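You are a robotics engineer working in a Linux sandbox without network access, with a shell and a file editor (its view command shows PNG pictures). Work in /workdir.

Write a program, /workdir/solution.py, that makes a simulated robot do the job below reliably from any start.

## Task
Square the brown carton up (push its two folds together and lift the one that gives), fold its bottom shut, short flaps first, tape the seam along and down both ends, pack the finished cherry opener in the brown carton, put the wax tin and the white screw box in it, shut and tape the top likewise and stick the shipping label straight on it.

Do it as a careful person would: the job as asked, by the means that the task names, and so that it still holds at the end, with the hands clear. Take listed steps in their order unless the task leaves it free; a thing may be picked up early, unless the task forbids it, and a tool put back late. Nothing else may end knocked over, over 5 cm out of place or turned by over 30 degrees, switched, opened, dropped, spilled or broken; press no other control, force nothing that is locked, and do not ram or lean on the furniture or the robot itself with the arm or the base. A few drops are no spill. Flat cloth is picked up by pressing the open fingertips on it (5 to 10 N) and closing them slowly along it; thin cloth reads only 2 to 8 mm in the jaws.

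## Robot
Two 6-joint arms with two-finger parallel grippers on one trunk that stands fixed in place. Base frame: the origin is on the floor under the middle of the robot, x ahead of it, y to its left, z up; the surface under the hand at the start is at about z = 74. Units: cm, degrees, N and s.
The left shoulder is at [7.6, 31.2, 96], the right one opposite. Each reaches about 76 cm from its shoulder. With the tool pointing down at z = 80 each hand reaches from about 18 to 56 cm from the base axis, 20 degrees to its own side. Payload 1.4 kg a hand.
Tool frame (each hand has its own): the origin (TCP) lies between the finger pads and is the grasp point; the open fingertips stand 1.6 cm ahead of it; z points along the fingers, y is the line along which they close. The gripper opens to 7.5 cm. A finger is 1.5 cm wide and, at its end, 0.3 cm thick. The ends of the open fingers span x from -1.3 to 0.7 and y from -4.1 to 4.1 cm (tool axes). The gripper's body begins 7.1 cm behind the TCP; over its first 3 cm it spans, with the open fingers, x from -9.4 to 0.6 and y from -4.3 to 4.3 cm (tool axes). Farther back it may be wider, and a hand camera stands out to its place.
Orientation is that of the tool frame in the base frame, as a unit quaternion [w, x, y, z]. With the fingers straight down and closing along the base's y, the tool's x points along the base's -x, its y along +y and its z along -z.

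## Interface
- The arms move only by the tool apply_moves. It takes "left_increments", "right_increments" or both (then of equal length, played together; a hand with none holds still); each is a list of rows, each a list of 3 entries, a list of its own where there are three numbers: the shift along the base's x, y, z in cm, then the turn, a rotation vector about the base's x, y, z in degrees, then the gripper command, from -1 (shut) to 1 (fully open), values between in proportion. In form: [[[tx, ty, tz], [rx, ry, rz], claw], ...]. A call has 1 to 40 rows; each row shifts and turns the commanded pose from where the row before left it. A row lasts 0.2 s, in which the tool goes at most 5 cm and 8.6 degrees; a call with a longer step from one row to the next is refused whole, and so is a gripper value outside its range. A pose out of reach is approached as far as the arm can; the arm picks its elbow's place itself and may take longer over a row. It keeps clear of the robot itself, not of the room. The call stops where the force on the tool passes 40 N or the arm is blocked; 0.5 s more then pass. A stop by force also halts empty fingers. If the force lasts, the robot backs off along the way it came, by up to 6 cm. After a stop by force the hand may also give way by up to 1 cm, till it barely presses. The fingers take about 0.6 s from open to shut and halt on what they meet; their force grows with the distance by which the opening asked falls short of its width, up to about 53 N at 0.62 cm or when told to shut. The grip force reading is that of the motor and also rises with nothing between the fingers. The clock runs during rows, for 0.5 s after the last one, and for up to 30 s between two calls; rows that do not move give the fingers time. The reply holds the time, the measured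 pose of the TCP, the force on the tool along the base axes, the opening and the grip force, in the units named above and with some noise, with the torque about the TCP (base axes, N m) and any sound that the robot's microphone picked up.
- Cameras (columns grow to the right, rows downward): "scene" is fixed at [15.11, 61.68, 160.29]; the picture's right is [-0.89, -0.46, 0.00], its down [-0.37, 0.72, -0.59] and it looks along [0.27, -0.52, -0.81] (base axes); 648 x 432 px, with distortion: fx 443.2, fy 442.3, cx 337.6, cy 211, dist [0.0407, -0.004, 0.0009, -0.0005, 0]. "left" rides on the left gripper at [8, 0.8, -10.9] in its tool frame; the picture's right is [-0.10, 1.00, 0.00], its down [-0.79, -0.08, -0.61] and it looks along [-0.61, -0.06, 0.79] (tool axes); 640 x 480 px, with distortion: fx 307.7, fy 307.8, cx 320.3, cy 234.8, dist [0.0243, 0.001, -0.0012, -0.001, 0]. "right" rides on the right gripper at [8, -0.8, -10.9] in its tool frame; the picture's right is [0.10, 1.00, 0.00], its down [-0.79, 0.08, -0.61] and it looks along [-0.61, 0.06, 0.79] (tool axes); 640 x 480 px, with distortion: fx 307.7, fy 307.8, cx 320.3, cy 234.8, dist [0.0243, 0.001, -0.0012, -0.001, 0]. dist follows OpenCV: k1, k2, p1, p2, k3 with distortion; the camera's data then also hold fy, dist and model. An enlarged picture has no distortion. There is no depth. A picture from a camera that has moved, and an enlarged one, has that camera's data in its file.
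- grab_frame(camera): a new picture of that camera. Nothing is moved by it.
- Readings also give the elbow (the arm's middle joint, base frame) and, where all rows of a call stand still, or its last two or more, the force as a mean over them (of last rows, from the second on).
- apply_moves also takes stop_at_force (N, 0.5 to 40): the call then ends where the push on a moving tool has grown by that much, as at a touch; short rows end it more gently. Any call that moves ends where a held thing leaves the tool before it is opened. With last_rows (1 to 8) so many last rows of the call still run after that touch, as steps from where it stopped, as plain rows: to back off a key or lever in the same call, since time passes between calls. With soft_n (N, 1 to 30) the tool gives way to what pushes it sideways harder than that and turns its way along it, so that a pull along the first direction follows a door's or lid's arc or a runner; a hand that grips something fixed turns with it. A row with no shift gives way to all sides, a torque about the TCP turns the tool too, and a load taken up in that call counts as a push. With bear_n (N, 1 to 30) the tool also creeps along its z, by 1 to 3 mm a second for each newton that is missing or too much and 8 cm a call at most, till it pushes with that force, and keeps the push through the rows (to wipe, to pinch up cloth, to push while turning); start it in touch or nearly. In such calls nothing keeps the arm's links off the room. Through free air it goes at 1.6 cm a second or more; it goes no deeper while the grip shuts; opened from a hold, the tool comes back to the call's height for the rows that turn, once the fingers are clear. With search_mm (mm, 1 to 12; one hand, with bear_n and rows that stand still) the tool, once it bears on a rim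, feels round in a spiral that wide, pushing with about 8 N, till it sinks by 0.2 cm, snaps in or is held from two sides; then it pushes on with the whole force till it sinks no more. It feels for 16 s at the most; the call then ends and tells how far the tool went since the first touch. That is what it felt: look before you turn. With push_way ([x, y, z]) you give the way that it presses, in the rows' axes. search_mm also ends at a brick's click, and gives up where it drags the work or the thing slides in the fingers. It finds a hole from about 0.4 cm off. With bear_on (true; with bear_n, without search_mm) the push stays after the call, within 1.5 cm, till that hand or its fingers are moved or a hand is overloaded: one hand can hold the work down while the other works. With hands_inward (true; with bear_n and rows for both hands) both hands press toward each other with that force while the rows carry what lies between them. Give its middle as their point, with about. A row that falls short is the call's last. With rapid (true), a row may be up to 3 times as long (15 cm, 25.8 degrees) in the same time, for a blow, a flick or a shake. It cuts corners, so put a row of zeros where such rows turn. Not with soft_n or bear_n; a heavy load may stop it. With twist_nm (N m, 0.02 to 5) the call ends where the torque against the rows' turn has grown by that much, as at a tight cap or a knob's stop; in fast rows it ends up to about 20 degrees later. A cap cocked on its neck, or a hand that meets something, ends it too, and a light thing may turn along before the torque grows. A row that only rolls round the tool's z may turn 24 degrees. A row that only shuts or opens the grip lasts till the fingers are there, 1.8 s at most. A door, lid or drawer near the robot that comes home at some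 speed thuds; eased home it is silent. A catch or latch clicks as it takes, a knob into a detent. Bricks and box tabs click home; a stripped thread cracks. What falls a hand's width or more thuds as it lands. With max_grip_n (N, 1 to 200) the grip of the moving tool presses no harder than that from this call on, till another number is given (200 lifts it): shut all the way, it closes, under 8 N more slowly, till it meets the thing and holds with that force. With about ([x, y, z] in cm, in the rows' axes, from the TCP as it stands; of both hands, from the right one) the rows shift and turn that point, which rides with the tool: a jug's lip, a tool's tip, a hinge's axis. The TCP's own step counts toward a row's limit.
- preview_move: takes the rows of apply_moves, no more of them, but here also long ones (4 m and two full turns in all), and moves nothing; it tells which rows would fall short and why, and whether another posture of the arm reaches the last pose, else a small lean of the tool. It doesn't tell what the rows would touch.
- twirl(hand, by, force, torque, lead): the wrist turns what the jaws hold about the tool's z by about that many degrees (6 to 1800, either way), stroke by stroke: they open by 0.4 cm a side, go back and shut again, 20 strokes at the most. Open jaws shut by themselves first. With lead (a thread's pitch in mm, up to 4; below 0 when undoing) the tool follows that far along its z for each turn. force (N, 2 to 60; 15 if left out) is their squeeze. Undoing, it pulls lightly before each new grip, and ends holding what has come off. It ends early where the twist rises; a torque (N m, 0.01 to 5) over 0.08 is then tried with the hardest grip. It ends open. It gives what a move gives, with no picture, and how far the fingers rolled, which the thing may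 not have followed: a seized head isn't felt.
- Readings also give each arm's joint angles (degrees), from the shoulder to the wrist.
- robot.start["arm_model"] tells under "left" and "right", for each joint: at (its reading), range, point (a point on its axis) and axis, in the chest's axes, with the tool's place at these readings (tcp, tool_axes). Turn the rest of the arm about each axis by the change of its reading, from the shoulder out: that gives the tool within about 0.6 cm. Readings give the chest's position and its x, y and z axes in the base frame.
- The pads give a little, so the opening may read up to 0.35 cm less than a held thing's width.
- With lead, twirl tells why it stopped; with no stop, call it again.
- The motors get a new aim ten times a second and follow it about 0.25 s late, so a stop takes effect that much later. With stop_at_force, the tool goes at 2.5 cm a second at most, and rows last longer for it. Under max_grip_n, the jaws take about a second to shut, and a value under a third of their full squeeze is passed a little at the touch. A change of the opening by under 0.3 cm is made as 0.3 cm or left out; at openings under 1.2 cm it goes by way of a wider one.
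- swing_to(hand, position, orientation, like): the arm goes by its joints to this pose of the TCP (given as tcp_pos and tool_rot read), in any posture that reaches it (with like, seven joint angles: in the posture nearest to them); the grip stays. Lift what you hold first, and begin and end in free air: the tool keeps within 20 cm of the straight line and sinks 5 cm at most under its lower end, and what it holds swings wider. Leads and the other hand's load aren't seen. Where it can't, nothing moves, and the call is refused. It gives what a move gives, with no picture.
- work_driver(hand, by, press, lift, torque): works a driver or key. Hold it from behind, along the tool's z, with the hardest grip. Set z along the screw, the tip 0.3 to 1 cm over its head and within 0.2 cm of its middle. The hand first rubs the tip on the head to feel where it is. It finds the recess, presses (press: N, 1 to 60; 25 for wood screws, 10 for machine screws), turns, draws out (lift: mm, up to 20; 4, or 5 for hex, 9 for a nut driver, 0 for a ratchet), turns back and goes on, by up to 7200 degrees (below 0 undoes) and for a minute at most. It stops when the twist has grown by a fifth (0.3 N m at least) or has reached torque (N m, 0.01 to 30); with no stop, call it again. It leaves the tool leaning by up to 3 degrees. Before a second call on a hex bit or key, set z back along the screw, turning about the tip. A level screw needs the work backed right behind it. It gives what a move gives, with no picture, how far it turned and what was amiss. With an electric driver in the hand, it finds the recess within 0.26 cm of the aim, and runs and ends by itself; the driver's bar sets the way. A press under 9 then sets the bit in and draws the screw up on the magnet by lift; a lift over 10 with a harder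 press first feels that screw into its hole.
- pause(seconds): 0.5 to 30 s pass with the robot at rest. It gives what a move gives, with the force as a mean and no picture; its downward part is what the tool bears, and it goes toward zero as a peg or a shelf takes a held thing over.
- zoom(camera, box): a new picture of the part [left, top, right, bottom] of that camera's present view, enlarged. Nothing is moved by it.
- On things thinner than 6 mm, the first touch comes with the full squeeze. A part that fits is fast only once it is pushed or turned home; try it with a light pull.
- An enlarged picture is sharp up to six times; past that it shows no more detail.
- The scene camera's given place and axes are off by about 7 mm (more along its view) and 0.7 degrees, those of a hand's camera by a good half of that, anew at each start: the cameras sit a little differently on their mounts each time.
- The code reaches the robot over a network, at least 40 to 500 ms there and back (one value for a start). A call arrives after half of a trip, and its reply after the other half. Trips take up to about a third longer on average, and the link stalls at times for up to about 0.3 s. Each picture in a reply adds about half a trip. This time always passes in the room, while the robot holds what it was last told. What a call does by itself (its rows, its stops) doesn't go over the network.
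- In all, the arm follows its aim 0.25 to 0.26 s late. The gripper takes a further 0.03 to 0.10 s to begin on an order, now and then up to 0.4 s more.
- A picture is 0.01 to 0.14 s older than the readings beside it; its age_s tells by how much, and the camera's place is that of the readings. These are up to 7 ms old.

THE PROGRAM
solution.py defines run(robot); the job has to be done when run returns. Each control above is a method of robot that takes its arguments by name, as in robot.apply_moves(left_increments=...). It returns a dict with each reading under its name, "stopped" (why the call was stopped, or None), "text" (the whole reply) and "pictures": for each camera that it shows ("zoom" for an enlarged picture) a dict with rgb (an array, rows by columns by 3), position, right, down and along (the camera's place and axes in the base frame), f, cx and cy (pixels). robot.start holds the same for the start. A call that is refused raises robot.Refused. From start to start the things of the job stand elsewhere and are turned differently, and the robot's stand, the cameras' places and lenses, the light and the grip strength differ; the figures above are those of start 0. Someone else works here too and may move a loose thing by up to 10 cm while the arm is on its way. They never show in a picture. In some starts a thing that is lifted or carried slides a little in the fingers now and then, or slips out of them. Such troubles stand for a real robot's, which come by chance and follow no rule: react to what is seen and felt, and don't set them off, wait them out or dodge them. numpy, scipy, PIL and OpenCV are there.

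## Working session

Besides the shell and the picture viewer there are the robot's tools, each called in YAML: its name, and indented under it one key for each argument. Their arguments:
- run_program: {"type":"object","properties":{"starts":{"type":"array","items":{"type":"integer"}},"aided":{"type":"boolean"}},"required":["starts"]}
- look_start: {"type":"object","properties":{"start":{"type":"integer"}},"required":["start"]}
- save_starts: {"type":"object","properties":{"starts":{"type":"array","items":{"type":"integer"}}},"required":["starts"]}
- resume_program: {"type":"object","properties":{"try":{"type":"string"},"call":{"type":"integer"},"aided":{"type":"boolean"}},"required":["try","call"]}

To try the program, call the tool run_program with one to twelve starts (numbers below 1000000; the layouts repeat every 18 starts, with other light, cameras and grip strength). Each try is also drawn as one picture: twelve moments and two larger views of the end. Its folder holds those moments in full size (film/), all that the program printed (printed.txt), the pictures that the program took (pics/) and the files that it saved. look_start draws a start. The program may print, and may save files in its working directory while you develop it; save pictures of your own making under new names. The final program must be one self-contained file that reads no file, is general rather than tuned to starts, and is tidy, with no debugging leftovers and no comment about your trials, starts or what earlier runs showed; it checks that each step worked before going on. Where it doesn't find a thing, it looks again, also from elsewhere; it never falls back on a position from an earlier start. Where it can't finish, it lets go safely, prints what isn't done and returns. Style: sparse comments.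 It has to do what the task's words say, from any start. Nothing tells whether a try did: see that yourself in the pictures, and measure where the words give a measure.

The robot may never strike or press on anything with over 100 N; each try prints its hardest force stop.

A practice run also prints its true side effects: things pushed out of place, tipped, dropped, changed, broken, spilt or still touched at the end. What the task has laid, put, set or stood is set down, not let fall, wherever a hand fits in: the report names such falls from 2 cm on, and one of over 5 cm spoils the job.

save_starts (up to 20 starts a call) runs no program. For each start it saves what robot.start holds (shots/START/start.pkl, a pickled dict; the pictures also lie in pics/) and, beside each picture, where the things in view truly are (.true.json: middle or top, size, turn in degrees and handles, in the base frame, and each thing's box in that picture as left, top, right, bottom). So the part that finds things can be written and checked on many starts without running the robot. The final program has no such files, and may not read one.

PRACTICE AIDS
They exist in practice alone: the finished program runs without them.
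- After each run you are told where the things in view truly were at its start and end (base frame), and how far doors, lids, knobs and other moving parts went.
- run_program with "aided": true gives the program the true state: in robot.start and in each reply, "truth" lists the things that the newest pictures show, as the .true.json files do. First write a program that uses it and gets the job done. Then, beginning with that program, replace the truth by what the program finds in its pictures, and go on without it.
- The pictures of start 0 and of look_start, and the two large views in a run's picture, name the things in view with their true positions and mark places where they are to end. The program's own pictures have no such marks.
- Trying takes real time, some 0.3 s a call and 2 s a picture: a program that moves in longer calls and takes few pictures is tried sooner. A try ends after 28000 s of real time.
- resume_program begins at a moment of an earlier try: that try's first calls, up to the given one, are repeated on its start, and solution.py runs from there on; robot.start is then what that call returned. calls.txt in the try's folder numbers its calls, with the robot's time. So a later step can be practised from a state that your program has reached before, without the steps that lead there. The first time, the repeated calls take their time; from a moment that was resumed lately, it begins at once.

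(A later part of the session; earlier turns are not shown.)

```bash
cd /workdir && cat src/60_carton.py
```

```text
# ---------------------------------------------------------------- the carton

WORK_SPOT = vec(37, 0)
RISE = {1: HIGH / 2 + FLAP, 0: LYING, -1: HIGH / 2 + BOARD}  # by quarter turns: bottom up, lying, upright
SHEAR, FLAPS = 3, slice(4, 8)
# A long flap's angle, and the push inward and downward that it takes there.
CREASE = np.array([(0, 10, 20, 30, 45, 60, 75, 90), (1, 4, 6.5, 8, 8, 6, 3, 0), (0, 0.7, 2.3, 4.5, 5.5, 5.5, 6, 9)])
FORK = 2.0  # with one fingertip on the table, this opening sets the other level with the raised fold


def lean(arm, pitch, inward, camera=1):
    """A hand set by its fingertips, leaning in from its own side, the camera outside (1) or inside (-1)."""
    return ry(pitch) @ rz(-arm.side * inward) @ ry(90) @ rz(90 * arm.side * camera) @ BY_TIP


def lower_fold(shear, x):
    return at(x, (LONG + WIDE * sincos(shear)[1]) / 2)


def edge_points(solids):
    ends = np.vstack([corners([solid])[solid.edges] for solid in solids])
    points = np.linspace(ends[:, 0], ends[:, 1], 7).reshape(-1, 3)
    return points[np.unique(np.round(points / 1.5), axis=0, return_index=True)[1]]


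class Carton(Eyes):
    """Shapes and turns the carton. Its state: x, y, yaw, shear, and the four flaps of the end in work."""

    def __init__(self, robot):
        super().__init__(robot)
        self.state, self.turns, self.sealed = None, 0, False

    def look_round(self):
        self.state = np.r_[self.survey(), FLAT, np.zeros(4)]

    def shape(self, shear, flaps):
        return carton_solids(shear, *(([90] * 4, flaps) if self.sealed else (flaps, [0] * 4)))

    def standing(self, state, turns):
        return placed(on_table(state) @ at(z=RISE[turns]) @ ry(90 * turns), self.shape(state[SHEAR], state[FLAPS]))

    def note_carton(self, part=slice(0), value=0):
        self.state[part] = value
        self.room["carton"] = self.standing(self.state, self.turns)

    @property
    def mouth(self):
        """The middle of the upper end, at the long flaps' hinges."""
        return on_table(self.state) @ at(z=RISE[self.turns] + HIGH / 2)

    def long_flap(self, side):
        return 5 + side * self.turns

    def fit_carton(self, views, state, turns, reaches=(36, 24, 14, 8, 5, 4)):
        spread = np.r_[3, 3, 8, 1 if self.sealed else 3 if turns else 15, np.where(state[FLAPS] > 80, 1, 15 if turns else 3)]
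        return fit(views, lambda x: {brown: self.standing(x, turns)}, state, spread, reaches)

    def see_carton(self, *doubts, glances=()):
        """Measure the carton; doubts are other states, as (part, value), that it may be in."""
        states = [self.state] + [self.state.copy() for _ in doubts]
        for state, (part, value) in zip(states[1:], doubts):
            state[part] = value
        shifts = sorted(vec(*grid([0, -8, 8], [0, -8, 8])), key=norm)
        for span in ((32, 46), (40, 55)):
            points = corners(self.room["carton"])
            views = [self.look(arm, points, span, vec(-0.3, 0.6 * arm.side, 0.9), 40, ("carton",)) for arm in self.arms if not arm.load]
            best = 0, self.state, self.turns
            for shift in shifts:
                for turns in sorted(RISE, key=lambda k: k != self.turns):
                    for state in states if best[0] < 0.7 else []:
                        state, match = self.fit_carton([*views, *glances], np.r_[state[:2] + shift, state[2:]], turns)
                        best = max(best, (match - 0.1 * (turns != self.turns), state, turns), key=lambda b: b[0])
            if best[0] > 0.55:
                _, self.state, self.turns = best
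                return self.note_carton()
        raise Trouble("the carton was not found")

    def confirm_carton(self):
        """A last glance from where the hands hover."""
        state, match = self.fit_carton([self.snap(arm) for arm in self.arms if not arm.load], self.state, self.turns, (30, 16, 10, 7))
        if match < 0.4 or norm((state[:2] - self.state[:2]) * (1, 0.5)) > 1.4:
            raise Trouble("the carton is not where it was")

    def gap(self, points):
        """The least gap between each stack of points and what stands on or over the table."""
        solids = [PLATFORM] + [s for name, parts in self.room.items() if name not in ("carton", "top") for s in parts]
        return np.min([distance(points, solid).min(-1) for solid in solids], 0)

    def fold_pose(self, arm, frame, shear, gap=0, fork=FORK):
        """The left fingertips on the lower fold, which is the frame's origin; the right ones on the fold that rises."""
        if arm is self.left:
            slant = np.interp(shear, (20, 95, 120), (22, 35, 58))
            return frame @ at(0, 0.3 + gap, 0.15 + 0.7 * ramp(shear, 25, 50)) @ rx(-slant) @ DOWN @ BY_TIP
        s, c = sincos(shear)
        fold = frame @ at(0, -LONG - WIDE * c - gap, BOARD + WIDE * s - (0 if fork else 0.7))
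        return fold @ rx(np.interp(shear, (12, 110), (21, 50)) if fork else 5) @ DOWN @ BY_TIP @ at(y=-fork / 2 - 0.3)

    def rate_folds(self, frames, shears, fork=FORK):
        return np.min([self.rate(arm, self.fold_pose(arm, frames[:, None], vec(*shears), 0.9, fork), 1.5,
                                 skip=("carton", "arms", "top"), width=width) for arm, width in zip(self.arms, (0, fork))], (0, 2))

    def along_folds(self, shears, fork):
        """Where along the folds the hands have most room."""
        xs = np.linspace(-5, 5, 11)
        return xs[np.argmax(self.rate_folds(on_table(self.state) @ lower_fold(shears[0], xs), shears, fork) - np.abs(xs) / 40)]

    def pinch(self, frames, shear, force, press=0, gap=0):
        s, c = sincos(shear)
        push = unit(vec(0, LONG + WIDE * c, -WIDE * s)) * vec(force)
        self.move(self.left.way(self.fold_pose(self.left, frames, shear, gap), vec(0, -push[..., 1], -press)),
                  self.right.way(self.fold_pose(self.right, frames, shear, gap, self.right.width), push), step=0.8)

    def take_folds(self, shear, fork, x):
        """Set the fingertips against both folds; returns the lower fold's frame."""
        frame = on_table(self.state) @ lower_fold(shear, x)
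        for arm, width in zip(self.arms, (0, fork)):
            self.travel(arm, at(z=7) @ self.fold_pose(arm, frame, shear, 0.9, fork), width)
        self.confirm_carton()
        self.pinch(frame, shear, 0, 1.5, 0.9)
        if max((arm.pose - arm.goal)[2, 3] for arm in self.arms) > 0.9:
            raise Trouble("a fingertip came down on something")
        self.pinch(frame @ at(y=0.9), shear, vec(0, 7), 1)
        return frame @ at(y=0.9)

    def leave_folds(self, frame, shear, x):
        self.note_carton(slice(4), (*pos(frame @ inv(lower_fold(shear, x)))[:2], yaw(frame), shear))
        self.move(*[arm.way(at(0, arm.side, [1, 3]) @ arm.goal) for arm in self.arms])

    def square_up(self):
        doubts = (SHEAR, FLAT), (SHEAR, 30), (SHEAR, 60), (SHEAR, 88)
        self.see_carton(*doubts)
        if self.state[SHEAR] < 7:
            self.slide_flat()
        if self.state[SHEAR] < 81:
            self.bend_walls(FLAT if self.state[SHEAR] < 7 else self.state[SHEAR])
            self.see_carton(*doubts)
        if self.state[SHEAR] < 81:
            raise Trouble("the carton is not square")

    def slide_flat(self):
        """Bring the flat carton to where there is room to raise it."""
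        x = self.along_folds([FLAT], 0)
        spots = on_table(np.c_[self.state[:3], grid(np.arange(29, 44), self.state[1] + np.arange(-10, 11), np.arange(-8, 9, 4))])
        sweep = edge_points(placed(at(z=LYING), carton_solids(FLAT)) + placed(at(0, WIDE / 2, LYING), carton_solids()))
        merit = np.min([np.max([self.rate_folds(spots @ lower_fold(FLAT, u), (FLAT, 30, 60)) for u in (-5, 0, 2.5, 5)], 0),
                        self.rate_folds(spots @ lower_fold(FLAT, x), [FLAT], 0) + 0.3, self.gap(apply(spots, sweep)) / 2], 0)
        k = np.argmax(merit - (norm(pos(spots)[:, :2] - (WORK_SPOT[0], self.state[1]), axis=1) + np.abs(yaw(spots))) / 50)
        if merit[0] < merit[k] - 0.2:
            first, last = self.take_folds(FLAT, 0, x), spots[k] @ lower_fold(FLAT, x)
            self.pinch(at(z=[0.7, 0.7, 0, 0]) @ [first, last, last, last], FLAT, vec(7, 7, 7, 0))
            self.leave_folds(last, FLAT, x)
            self.see_carton((SHEAR, 30))

    def bend_walls(self, shear):
        """Push the two folds together, lift the one that gives, and bend the walls past square, since they spring back."""
        x = self.along_folds((shear, 30, 60), FORK)
        frame = self.take_folds(shear, FORK, x)
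        squeeze = (10, 20, 35, 60, 130), (20, 14, 9, 7, 5)
        angles = np.linspace(shear, max(shear, 45), 14)
        self.pinch(frame, angles, np.interp(angles, *squeeze), 2 * ramp(angles, 35, 15))
        if norm(pos(self.left.pose - self.right.pose)) > norm(pos(self.left.goal - self.right.goal)) + 2.2:
            self.pinch(frame, angles[::-1], 6)
            raise Trouble("the folds did not give")

        shifts = np.arange(-14.0, 1)
        merit = np.minimum(self.rate_folds(at(y=shifts) @ frame, [130]), self.rate_folds(at(0, shifts, 3) @ frame, [86]))
        shift = shifts[np.argmax(merit - np.abs(frame[1, 3] - LONG / 2 + shifts - WORK_SPOT[1]) / 25)]
        angles = np.linspace(angles[-1], 127, 20)
        frames = at(y=shift * ramp(angles, angles[0], 108)) @ frame
        self.pinch(frames, angles, np.interp(angles, *squeeze))
        self.pause(7)
        self.pinch(frames[-1], vec(116, 106, 96, 86), vec(4, 3, 2, 0))
        self.leave_folds(frames[-1], 88, x)

    def best_spot(self, near, turns):
        """The nearest spot that leaves room round the square carton."""
        shifts = vec(*grid(np.arange(-8, 3, 0.5), np.arange(-4, 5)), 0)
        points = edge_points(self.standing(np.r_[near[:2], 0, 90, self.state[FLAPS]], turns))
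        merit = np.minimum(self.gap(points + shifts[:, None]), 3) - 0.1 * norm(shifts, axis=1)
        return vec(*near[:2], 0) + shifts[merit.argmax()]

    def centre_carton(self, within=2.5):
        self.slide_carton(self.best_spot(WORK_SPOT, self.turns), within)

    def slide_carton(self, spot, within):
        if norm(spot[:2] - self.state[:2]) > within or abs(self.state[2]) > 2.5 * within:
            self.carry(spot, self.turns)

    def turning_spots(self, near, turns):
        """Where the next quarter turn is best begun and ended."""
        best = (-9,)
        for spot in [near] + sorted(vec(*grid([34, 37, 40], [-6, -3, 0, 3])), key=lambda p: norm(p - WORK_SPOT)):
            if best[0] < 0.55:
                ends = self.best_spot(spot, self.turns), self.best_spot(spot, turns)
                best = max(best, (self.plan_carry(*ends, turns)[0], ends), key=lambda b: b[0])
        return best[1]

    def turn_carton(self, turns):
        self.see_carton()
        while self.turns != turns:
            wanted = self.turns + np.sign(turns - self.turns)
            start, end = self.turning_spots(self.state, wanted)
            if self.plan_carry(self.state[:3], end, wanted)[0] < 0.4:
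                self.slide_carton(start, 1)
            self.carry(end, wanted)
            if self.turns != wanted:
                raise Trouble("the carton did not turn over")

    def plan_carry(self, start, end, turns):
        """How well both open hands can take the carton from spot to spot with at most a quarter turn, and their ways."""
        turning = turns - self.turns
        shares = vec(0, 0, 0.25, 0.5, 0.75, 1, 1)
        tilts, points = ry(90 * (self.turns + turning * shares)), edge_points(self.shape(90, self.state[FLAPS]))
        lift = vec(0, 2, 2, 2, 2, 2, 0) * abs(turning)
        path = on_table((start + np.outer(shares, end - start)).T) @ at(z=lift - apply(tilts, points)[..., 2].min(1)) @ tilts
        shifts = np.arange(-6, 6.1, 0.5)[:, None]
        gaps = np.minimum(self.gap(apply(at(shifts * (lift > 0)) @ path, points)), 2.5)
        shifts = shifts[(gaps - 0.1 * np.abs(shifts)).argmax(0), 0]
        path = at(shifts) @ path @ inv(tilts[3]) @ at(z=2.5 if turning else 1)

        path = path[[0, 0, 0, 1, 2, 3, 4, 5, 6, 6, 6]]
        apart, squeeze = np.r_[2, np.zeros(9), 2], np.r_[0, 0, np.ones(7), 0, 0]
        pitch, inward, camera = grid(np.arange(50, 101, 5), (50, 56, 63, 72), (-1, 1))
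        rating, ways = gaps.max(0).min() / 1.5, []
        for arm in self.arms:
            options = path @ at(y=arm.side * (LONG / 2 + 0.6 + apart)) @ lean(arm, pitch, inward + 2 * camera, camera)[:, None]
            push = squeeze[:, None] * (0.7 * EZ - 8 * arm.side * path[:, :3, 1])
            own, k = self.best(arm, options, push=push, skip=("carton", "arms"), width=OPEN)
            rating, ways = min(rating, own), ways + [(arm, options[k], push)]
        return rating, ways

    def carry(self, spot, turns):
        rating, ways = self.plan_carry(self.state[:3], spot, turns)
        if rating < -0.3:
            raise Trouble("there is no room to take hold of the carton")
        for arm, poses, _ in ways:
            self.travel(arm, poses[0], OPEN)
        self.confirm_carton()
        self.settle(*self.arms, within=0.3)
        self.move(*[arm.way(poses, push) for arm, poses, push in ways], step=1.0, spin=4)
        self.turns = turns
        self.note_carton(slice(3), spot)
        self.see_carton()

    def fold_short_flaps(self):
        """Both at once, and far past level, since they spring back."""
        self.see_carton((slice(5, 8, 2), 50), (slice(5, 8, 2), 90))
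        self.centre_carton()
        angles = np.r_[-15:165:10, 166]
        s, c = sincos(angles)
        ways = []
        for arm in self.arms:
            tips = at(0, arm.side * (LONG / 2 - 6 * s + 0.5 * c), 6 * c + 0.5 * s - 0.3)
            ways.append(self.mouth @ tips @ lean(arm, 85, np.interp(angles, (0, 60, 100, 135, 180), (50, 40, 30, 15, -3))))
            self.travel(arm, ways[-1][0], 0)
        self.confirm_carton()
        self.move(*[arm.way(way, along(self.mouth, vec(0, -2 * arm.side * c, -2 * s))) for arm, way in zip(self.arms, ways)], step=1.3)
        self.pause(6)
        self.move(*[arm.way(way[angles > 30][::-1]) for arm, way in zip(self.arms, ways)])
        self.note_carton(slice(5, 8, 2), 92)
        self.move(*[arm.way(at(0, 4 * arm.side, 2) @ arm.goal) for arm in self.arms])
        self.see_carton((5, 40), (7, 40), (slice(5, 8, 2), 40))
        if self.state[5:8:2].min() < 75:
            raise Trouble("a short flap stands up")

    def fold_long_flaps(self):
        doubts = [(slice(4, 8, 2), angles) for angles in ((5, 5), (5, 50), (50, 5), (28, 28))]
        self.see_carton(*doubts)
        for side in (1, -1):
            flap = self.long_flap(side)
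            if self.state[flap] < 42:
                self.centre_carton()
                self.see_carton((flap, 5), (flap, 28), glances=[self.crease(side, max(self.state[flap], 0))])
            if self.state[flap] < 42:
                raise Trouble("a long flap stands up")

    def crease(self, side, resting):
        """Fold the near (-1) or far (1) long flap with one hand, while the other props the opposite wall."""
        arm, prop = self.arms[::-side]
        angles = np.linspace(resting, 90, 13)
        (s, c), radius = sincos(angles), np.interp(angles, (45, 90), (6.45, 5.2))
        inward, height = radius * s - 0.3 * c, radius * c + 0.3 * s
        tips = self.mouth @ at(side * (LYING - np.r_[inward[0] - 3 - side, inward, 5.6]), 0, np.r_[height[0], height, 7])
        push, press = (np.interp(angles, CREASE[0], row) * ramp(angles, resting, 1.8 * resting + 1) for row in CREASE[1:])
        pitch, slant = grid(np.arange(50, 106, 5), np.arange(25, 61, 5))
        options = tips @ lean(arm, pitch[:, None] + (side < 0) * np.r_[0, angles, 45] / 4, slant[:, None])
        way = self.choose(arm, options, (np.abs(pitch - 63 + 3 * side) + np.abs(slant - 40 + 5 * side)) / 60, skip=("carton", "arms"), width=0)

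        pitch, slant, roll = grid(np.arange(30, 111, 10), np.arange(15, 76, 10), np.arange(0, 181, 30))
        spots = self.mouth @ at(-side * (LYING + vec(2.5, 0.5)), 0, -1.5)
        options = spots @ (lean(prop, pitch, slant) @ at(*TIP) @ rz(-prop.side * roll) @ BY_TIP)[:, None]
        centres, radii = arm.balls(arm.solve(way[::2])[0], 0)
        apart = ball_gap(*prop.balls(prop.solve(options[:, 1])[0], 0), centres.reshape(-1, 3), np.tile(radii, len(centres)))
        hold = self.choose(prop, options, np.maximum(2 - apart, 0), push=8 * side * EX, skip=("arms",), width=0, touch=("carton",), room=1)

        self.travel(prop, hold[0], 0)
        self.travel(arm, way[0], 0)
        self.confirm_carton()
        self.settle(*self.arms, within=0.3)
        self.move(arm.way(way[1:-1], along(self.mouth, vec(-side * push, 0, -press))),
                  prop.way(hold[1], along(self.mouth, vec(side * push, 0, 0))), step=0.9)
        self.pause(10)
        self.move(arm.way(way[-1]), prop.way(hold[0]))
        self.note_carton(self.long_flap(side), 52)
        return self.snap(arm)
```

```bash
cd /workdir && cat src/70_hands.py src/75_tape.py src/90_job.py; ls dev; cat dev/x.py
```

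```text
# ---------------------------------------------------------------- carrying

GUN_BALLS = np.vstack([[(0, 0, 1.4, 1.4), (0, 0, 4.4, 1.4), (-3, 2.5, GUN_RISE, 2.9)], vec([-18, -21, -24, -28], HANDLE_Y, GUN_RISE, 1.7),
                       vec(*sincos(np.arange(0, 360, 60)), 0, 0) * 3.2 + (-10.6, 5.95, GUN_RISE, 2.9)])

# For each thing: the width where it is held, the grip, its weight, the centre of that, and balls that cover it.
Heft = namedtuple("Heft", "width grip weight centre balls")
HEFTS = {
    "gun": Heft(2.2, 200, 4.0, vec(-12, 4.5, 2.6), GUN_BALLS),
}


class Hands(Carton):
    """Picks things up, hands them over and sets them down."""

    def grasp(self, arm, name):
        heft = HEFTS[name]
        self.settle(arm)
        self.grip(arm, 0, heft.grip)
        if abs(arm.opening - heft.width) > 0.6:
            raise Trouble(f"the {name} is not between the fingers")

    def hold(self, arm, name, grip):
        arm.load = Load(name, inv(grip), *HEFTS[name][2:])
        self.room.pop(name, None)

    def check_loads(self):
        for arm in self.arms:
            if arm.load and arm.opening < HEFTS[arm.load.name].width - 0.8:
                raise Slipped(f"the {arm.load.name} slipped")

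    def pick(self, arm, name, grips, cost=0):
        """Take a thing by the best of some grips, which are poses in its frame; returns that grip."""
        width = min(HEFTS[name].width + 3, OPEN)
        for tries in range(5):
            ways = (self.place[name] @ grips)[:, None] @ at(z=[-7, 0])
            near = (norm(pos(ways[:, 0] - arm.goal), axis=1) < 2) & (norm(rotvec(ways[:, 0] @ inv(arm.goal)), axis=1) < 12)
            way = self.choose(arm, ways, cost - 0.3 * near, width=width, skip=(name, "arms"), touch=("top",), room=1.5)
            if tries and norm(pos(way[0] - arm.goal)) < 2 and norm(rotvec(way[0] @ inv(arm.goal))) < 12:
                break
            self.travel(arm, way[0], width)
            if not self.locate(name, [self.snap(arm)], pos(self.place[name]), 14, 0.6):
                self.find(name, arm)
        else:
            raise Trouble(f"the {name} does not keep its place")
        self.move(arm.way(way))
        self.grasp(arm, name)
        self.hold(arm, name, inv(self.place[name]) @ way[1])
        self.shift(arm, 4 * EZ, step=0.7)
        return inv(arm.load.pose)

    def let_go(self, arm, width):
        name, pose = arm.load.name, arm.pose @ arm.load.pose
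        arm.load = None
        self.move(arm.way(arm.goal), step=0.5)
        arm.relax()
        self.grip(arm, width)
        self.note(name, on_table((*pos(pose)[:2], yaw(pose))))

    def put(self, arm, place):
        down = place @ inv(arm.load.pose)
        self.travel(arm, at(z=4) @ down)
        self.settle(arm)
        self.move(arm.way(at(z=[1, -0.2]) @ down), step=0.7)
        self.let_go(arm, min(arm.opening + 2.5, OPEN))
        self.move(arm.way(arm.goal @ at(z=-7)))

    def see_load(self, arm, views):
        """Measure how the load lies in the hand."""
        load, hand = arm.load, arm.pose
        looks = {blue: [HANDLE], orange: [ROLL, LEADER, ROLLER]} if load.name == "gun" else KINDS[load.name].looks

        def pose(x):
            return at(*x[:3]) @ turn(x[3:]) @ load.pose

        def model(x):
            return {colour: placed(hand @ pose(x), parts) for colour, parts in looks.items()}

        for swing in (0, -15, 15, -35, 35):
            x, match = fit(views, model, vec(0, 0, 0, 0, swing, 0), (1, 0.5, 0.7, 1.5, 6, 2), (40, 24, 14, 8, 5, 4))
            if match > 0.45:
                arm.load = load._replace(pose=pose(x))
                return
        raise Trouble(f"the {load.name} was not seen in the hand")

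    def hand_over(self, giver, grip, places):
        """Pass the load to the other hand at the best of some places."""
        taker, name, back = self.other(giver), giver.load.name, at(z=[-7, 0])
        ways = {giver: places[:, None] @ inv(giver.load.pose) @ back, taker: places[:, None] @ grip @ back}
        self.hold(taker, name, grip)
        rating = np.min([self.rate(arm, way, 4, skip=("arms",)) for arm, way in ways.items()], (0, 2))
        taker.load = None
        k = np.argmax(rating - sum(norm(arm.solve(way[:, 1])[0] - arm.q, axis=1) for arm, way in ways.items()) / 2000)
        self.travel(giver, ways[giver][k, 1])
        self.travel(taker, ways[taker][k, 0], 6)
        self.see_load(giver, [self.snap(taker)])
        self.move(taker.way(giver.pose @ giver.load.pose @ grip @ back), step=1.5)
        self.grasp(taker, name)
        self.hold(taker, name, grip)
        giver.load = None
        self.move(giver.way(giver.goal), taker.way(taker.goal), step=0.7, batch=3)
        self.grip(giver, 6)
        self.move(giver.way(giver.goal @ back[0]), step=1.5)
        giver.idle = True


# ---------------------------------------------------------------- taping

# The gun goes from the table to the right hand, to the left hand, and the other way round to the right hand again.
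ON_TABLE, LIFTED, FOR_LEFT, FOR_RIGHT = range(4)
GUN_GRIPS = {LIFTED: at(-22, HANDLE_Y, GUN_RISE - 0.6) @ ry(180), FOR_LEFT: at(-26.6, HANDLE_Y, GUN_RISE),
             FOR_RIGHT: at(-18.8, HANDLE_Y, GUN_RISE) @ rx(180)}

# Stations of one strip, up an end wall and along the seam: outward from the middle, and upward from the hinges.
STRIP = np.vstack([vec(LONG / 2 + BOARD, [-5.3, -3.1, -0.9]), vec([11.6, 8.9, 6.2, 3.5, 0.8, -2], BOARD / 2)])
ON_WALL, HELD_BY_TAPE = 3, 6
ROLLER_RADIUS, ROLLER_FORCE = 1.2, 5.5
HANGING = ry(90) @ at(z=-GUN_RISE)


class Tape(Hands):
    """Tapes a seam in two overlapping strips: each hand does its own end, while the other holds the flaps down."""

    def __init__(self, robot):
        super().__init__(robot)
        self.gun_grips, self.gun_home, self.bare = dict(GUN_GRIPS), None, {}

    @property
    def gun_stage(self):
        if self.right.load:
            return FOR_RIGHT if self.right.load.pose[0, 0] > 0 else LIFTED
        return FOR_LEFT if self.left.load else ON_TABLE

    def bring_gun(self, stage):
        x, y, z, swing, pitch = self.random.uniform((14, 0, 110, -8, -15), (30, 6, 124, 24, 95), (4000, 5)).T
        meetings = at(x, y, z) @ rz(swing) @ ry(pitch) @ rx(90) @ at(23, -HANDLE_Y, -GUN_RISE)
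        while self.gun_stage != stage:
            then = self.gun_stage + np.sign(stage - self.gun_stage)
            if self.gun_stage == ON_TABLE:
                tilts = np.arange(0, 25, 4)
                self.find("gun", self.right)
                self.gun_grips[LIFTED] = self.pick(self.right, "gun", GUN_GRIPS[LIFTED] @ ry(tilts), tilts / 60)
                self.gun_home = self.place["gun"] if self.gun_home is None else self.gun_home
            elif then == ON_TABLE:
                self.put(self.right, self.gun_home)
                self.right.idle = True
            else:
                self.hand_over(self.arms[self.gun_stage != FOR_LEFT], self.gun_grips[then], meetings)

    def see_tape(self):
        """Note which stations of the two strips are bare."""
        views = [self.look(arm, apply(self.mouth, vec([-7, 7, 0, 0], arm.side * vec(15, 15, 15, -3), [0, 0, -7, 0])), (24, 36),
                           vec(-0.1, arm.side, 0.9), 25, ("carton",)) for arm in self.arms]
        self.see_carton((slice(4, 8, 2), 53), (FLAPS, 90), glances=views)
        for arm, view in zip(self.arms, views):
            points = apply(self.mouth, vec(np.c_[[-1, 1, -5, 5]], arm.side * STRIP[:, 0], np.maximum(STRIP[:, 1], -4.8)))
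            tone = shown([view], lambda red, yellow, bright: red + yellow, points)[0]
            self.bare[arm.name] = (tone[:2].mean(0) - tone[2:].mean(0) < 0.12) | (self.state[4:8:2].min() < 75)

    def make_room_to_tape(self):
        spots = np.c_[self.state[:3], grid(np.arange(31, 43), np.arange(-4, 7, 2), (0, 5))]
        moved = on_table(spots) @ inv(on_table(self.state))
        merit = np.minimum(self.gap(apply(moved, edge_points(self.room["carton"]))) / 2, 1)
        for arm, stage in zip(self.arms, (FOR_LEFT, FOR_RIGHT)):
            way = self.gun_poses(arm, 0, *STRIP.T, np.arange(len(STRIP)) < ON_WALL, 1) @ GUN_GRIPS[stage]
            way = np.concatenate([way, at(z=11) @ way[-1:], at(z=-3) @ way[::3]])
            merit = np.minimum(merit, self.rate(arm, moved[:, None] @ way, skip=("arms", "carton")).min(1))
        k = np.argmax(merit - norm(spots.T - (*WORK_SPOT, 0), axis=1) / 50)
        if merit[0] < min(merit[k] - 0.2, 0.6):
            self.carry(spots[:, k], self.turns)

    def tape_seam(self):
        if self.gun_stage == ON_TABLE:
            self.see_tape()
            self.make_room_to_tape()
        for arm, stage in zip(self.arms, (FOR_LEFT, FOR_RIGHT)):
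            if self.bare[arm.name][:-1].any():
                self.bring_gun(stage)
                self.lay_strip(arm)
        self.bring_gun(ON_TABLE)
        self.see_tape()
        if any(bare[:-1].any() for bare in self.bare.values()):
            raise Trouble("the seam is not taped all along")

    def gun_poses(self, arm, aside, out, up, on_wall, gap):
        """The gun with its roller over points of the carton; on_wall is 1 on the end wall and 0 on top."""
        spots = vec(aside, out, up) + vec(0, on_wall, np.logical_not(on_wall)) * (vec(gap) + ROLLER_RADIUS)
        tilt = np.where(on_wall, -4, 10 - 3 * np.asarray(gap))
        return self.mouth @ at(spots[..., 0]) @ rz(90 - 90 * arm.side) @ at(0, *spots.T[1:]) @ rx(tilt) @ HANGING

    def roller_way(self, arm, aside, out, up, on_wall, gap=0, force=0, drag=0):
        push = along(self.mouth, -vec(0, arm.side * np.maximum(on_wall, drag), np.logical_not(on_wall)) * vec(force))
        return arm.way(self.gun_poses(arm, aside, out, up, on_wall, gap) @ inv(arm.load.pose), push, apply(arm.load.pose, GUN_RISE * EZ))

    def holder_poses(self, arm, out, up):
        return self.mouth @ at(0, arm.side * np.asarray(out), up) @ lean(arm, 90, 38)

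    def rips(self, *ways):
        """Follow ways with the roller; whether tape was heard to come off the roll."""
        self.heard = ""
        for way in ways:
            self.move(way, step=0.7)
        return "rip" in self.heard

    def lay_strip(self, arm):
        holder, bare = self.other(arm), self.bare[arm.name]
        self.travel(arm, self.gun_poses(arm, 0, 18, 4, 1, 0) @ inv(arm.load.pose))
        self.see_carton()
        roll = corners(placed(arm.pose @ arm.load.pose, [ROLL]))
        self.see_load(arm, [self.look(holder, roll, (22, 36), vec(x * arm.side, holder.side, 0.3), 20, ("carton",)) for x in (0.15, 0.7)])
        self.travel(holder, self.holder_poses(holder, 4, 8), 6.2)
        self.settle(holder)
        self.move(holder.way(self.holder_poses(holder, 4, [4, 2, 0.3]), np.outer([1, 8, 16], -EZ)), step=0.8)

        aside = 0
        self.move(self.roller_way(arm, aside, STRIP[0, 0], [3, STRIP[0, 1]], 1, 1.5))
        self.settle(arm)
        for k, station in enumerate(STRIP):
            on_wall = int(k < ON_WALL)
            first = station if k == 0 else vec(14, station[1]) if k == ON_WALL else STRIP[k - 1]
            if k == ON_WALL:
                self.move(self.roller_way(arm, aside, [STRIP[0, 0]] * 2 + [14], [-0.5, 2.4, 0], [1, 1, 0], [0, 0.2, 1.2]), step=0.7)
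                self.settle(arm)
            if k == HELD_BY_TAPE:
                self.move(holder.way(self.holder_poses(holder, [4, 19], [4, 5])))
                self.note_carton(FLAPS, 90)
            land = [self.roller_way(arm, aside, *first, on_wall, 0, [0, ROLLER_FORCE])] * (k in (0, ON_WALL))
            if not self.rips(*land, self.roller_way(arm, aside, *station, on_wall, 0, ROLLER_FORCE, 0.1)) and bare[k]:
                aside = self.seek_seam(arm, aside, first, station, on_wall)
            bare[k] = False
        self.bare[holder.name][-2:] = False
        self.move(self.roller_way(arm, aside, *STRIP[-1], 0, [0, 11]), step=1.2)
        holder.idle = True

    def seek_seam(self, arm, aside, first, last, on_wall):
        """Roll a stretch again, farther and farther to each side, till the tape takes."""
        stretch = np.array([last, last, first, first, first, last]).T
        for offset in aside + vec(1, -1, 2, -2) * (-1 if aside > 0 else 1):
            if self.rips(self.roller_way(arm, offset, *stretch, on_wall, vec(0, 1, 1, 0, 0, 0), vec(0, 0, 0, 0, 1, 1) * (ROLLER_FORCE + 1))):
                return offset
        return aside


class Job(Tape):
    def steps(self):
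        return [("look round", self.look_round), ("square the carton up", self.square_up),
                ("turn its bottom up", lambda: self.turn_carton(1)),
                ("fold the bottom's short flaps", self.fold_short_flaps),
                ("fold the bottom's long flaps", self.fold_long_flaps),
                ("tape the bottom", self.tape_seam)]

    def work(self, first=0):
        steps = self.steps()
        for k in range(first, len(steps)):
            try:
                self.attempt(k, steps[k][1])
            except Trouble as trouble:
                print(f"Stopped: {trouble}. Not done: " + "; ".join(name for name, _ in steps[k:]) + ".")
                return

    def attempt(self, k, step):
        for left in (3, 2, 1, 0):
            try:
                return step()
            except Trouble as trouble:
                self.back_off(trouble)
                if not left:
                    raise

    def back_off(self, trouble):
        """Stop pushing, free the empty hands, and draw each back where it is most in the clear."""
        for arm in self.arms:
            arm.relax()
            if arm.load and arm.opening < HEFTS[arm.load.name].width - 0.8:
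                arm.load = None
            if not arm.load and arm.opening > arm.width + 0.2:
                arm.width = min(arm.opening + 3, OPEN)
        with suppress(Trouble):
            self.move(*[arm.way(arm.goal) for arm in self.arms], step=0.5)
        for arm in self.arms:
            ways = at(*(unit(self.random.randn(200, 1, 3) + EZ) * np.c_[[1, 2.5, 4]]).transpose(2, 0, 1)) @ arm.pose
            with suppress(Trouble):
                if self.rate(arm, arm.pose[None])[0] < 0.5:
                    self.move(arm.way(ways[self.rate(arm, ways, 4).sum(1).argmax()]), step=1)
                self.anchor(arm)


def run(robot):
    Job(robot).work()
both
build.py
c1.py
c2.py
c3.py
c4.py
coll.py
com.py
d1.py
dbg.py
dry.py
ed.py
fm.py
gunh.py
hooks.py
kin.py
last.sh
lay.py
lib.py
m.png
mk.py
mock.py
mont.py
mot.py
pr
probes.py
py
rep.py
scenes0.png
scenes1.png
t.py
t2.py
truth0.json
truth1.json
truth10.json
truth11.json
truth13.json
truth15.json
truth16.json
truth2.json
truth3.json
truth4.json
truth5.json
truth7.json
tx.py
vdbg.py
vis.py
x.py
DEV.rolls=True
```

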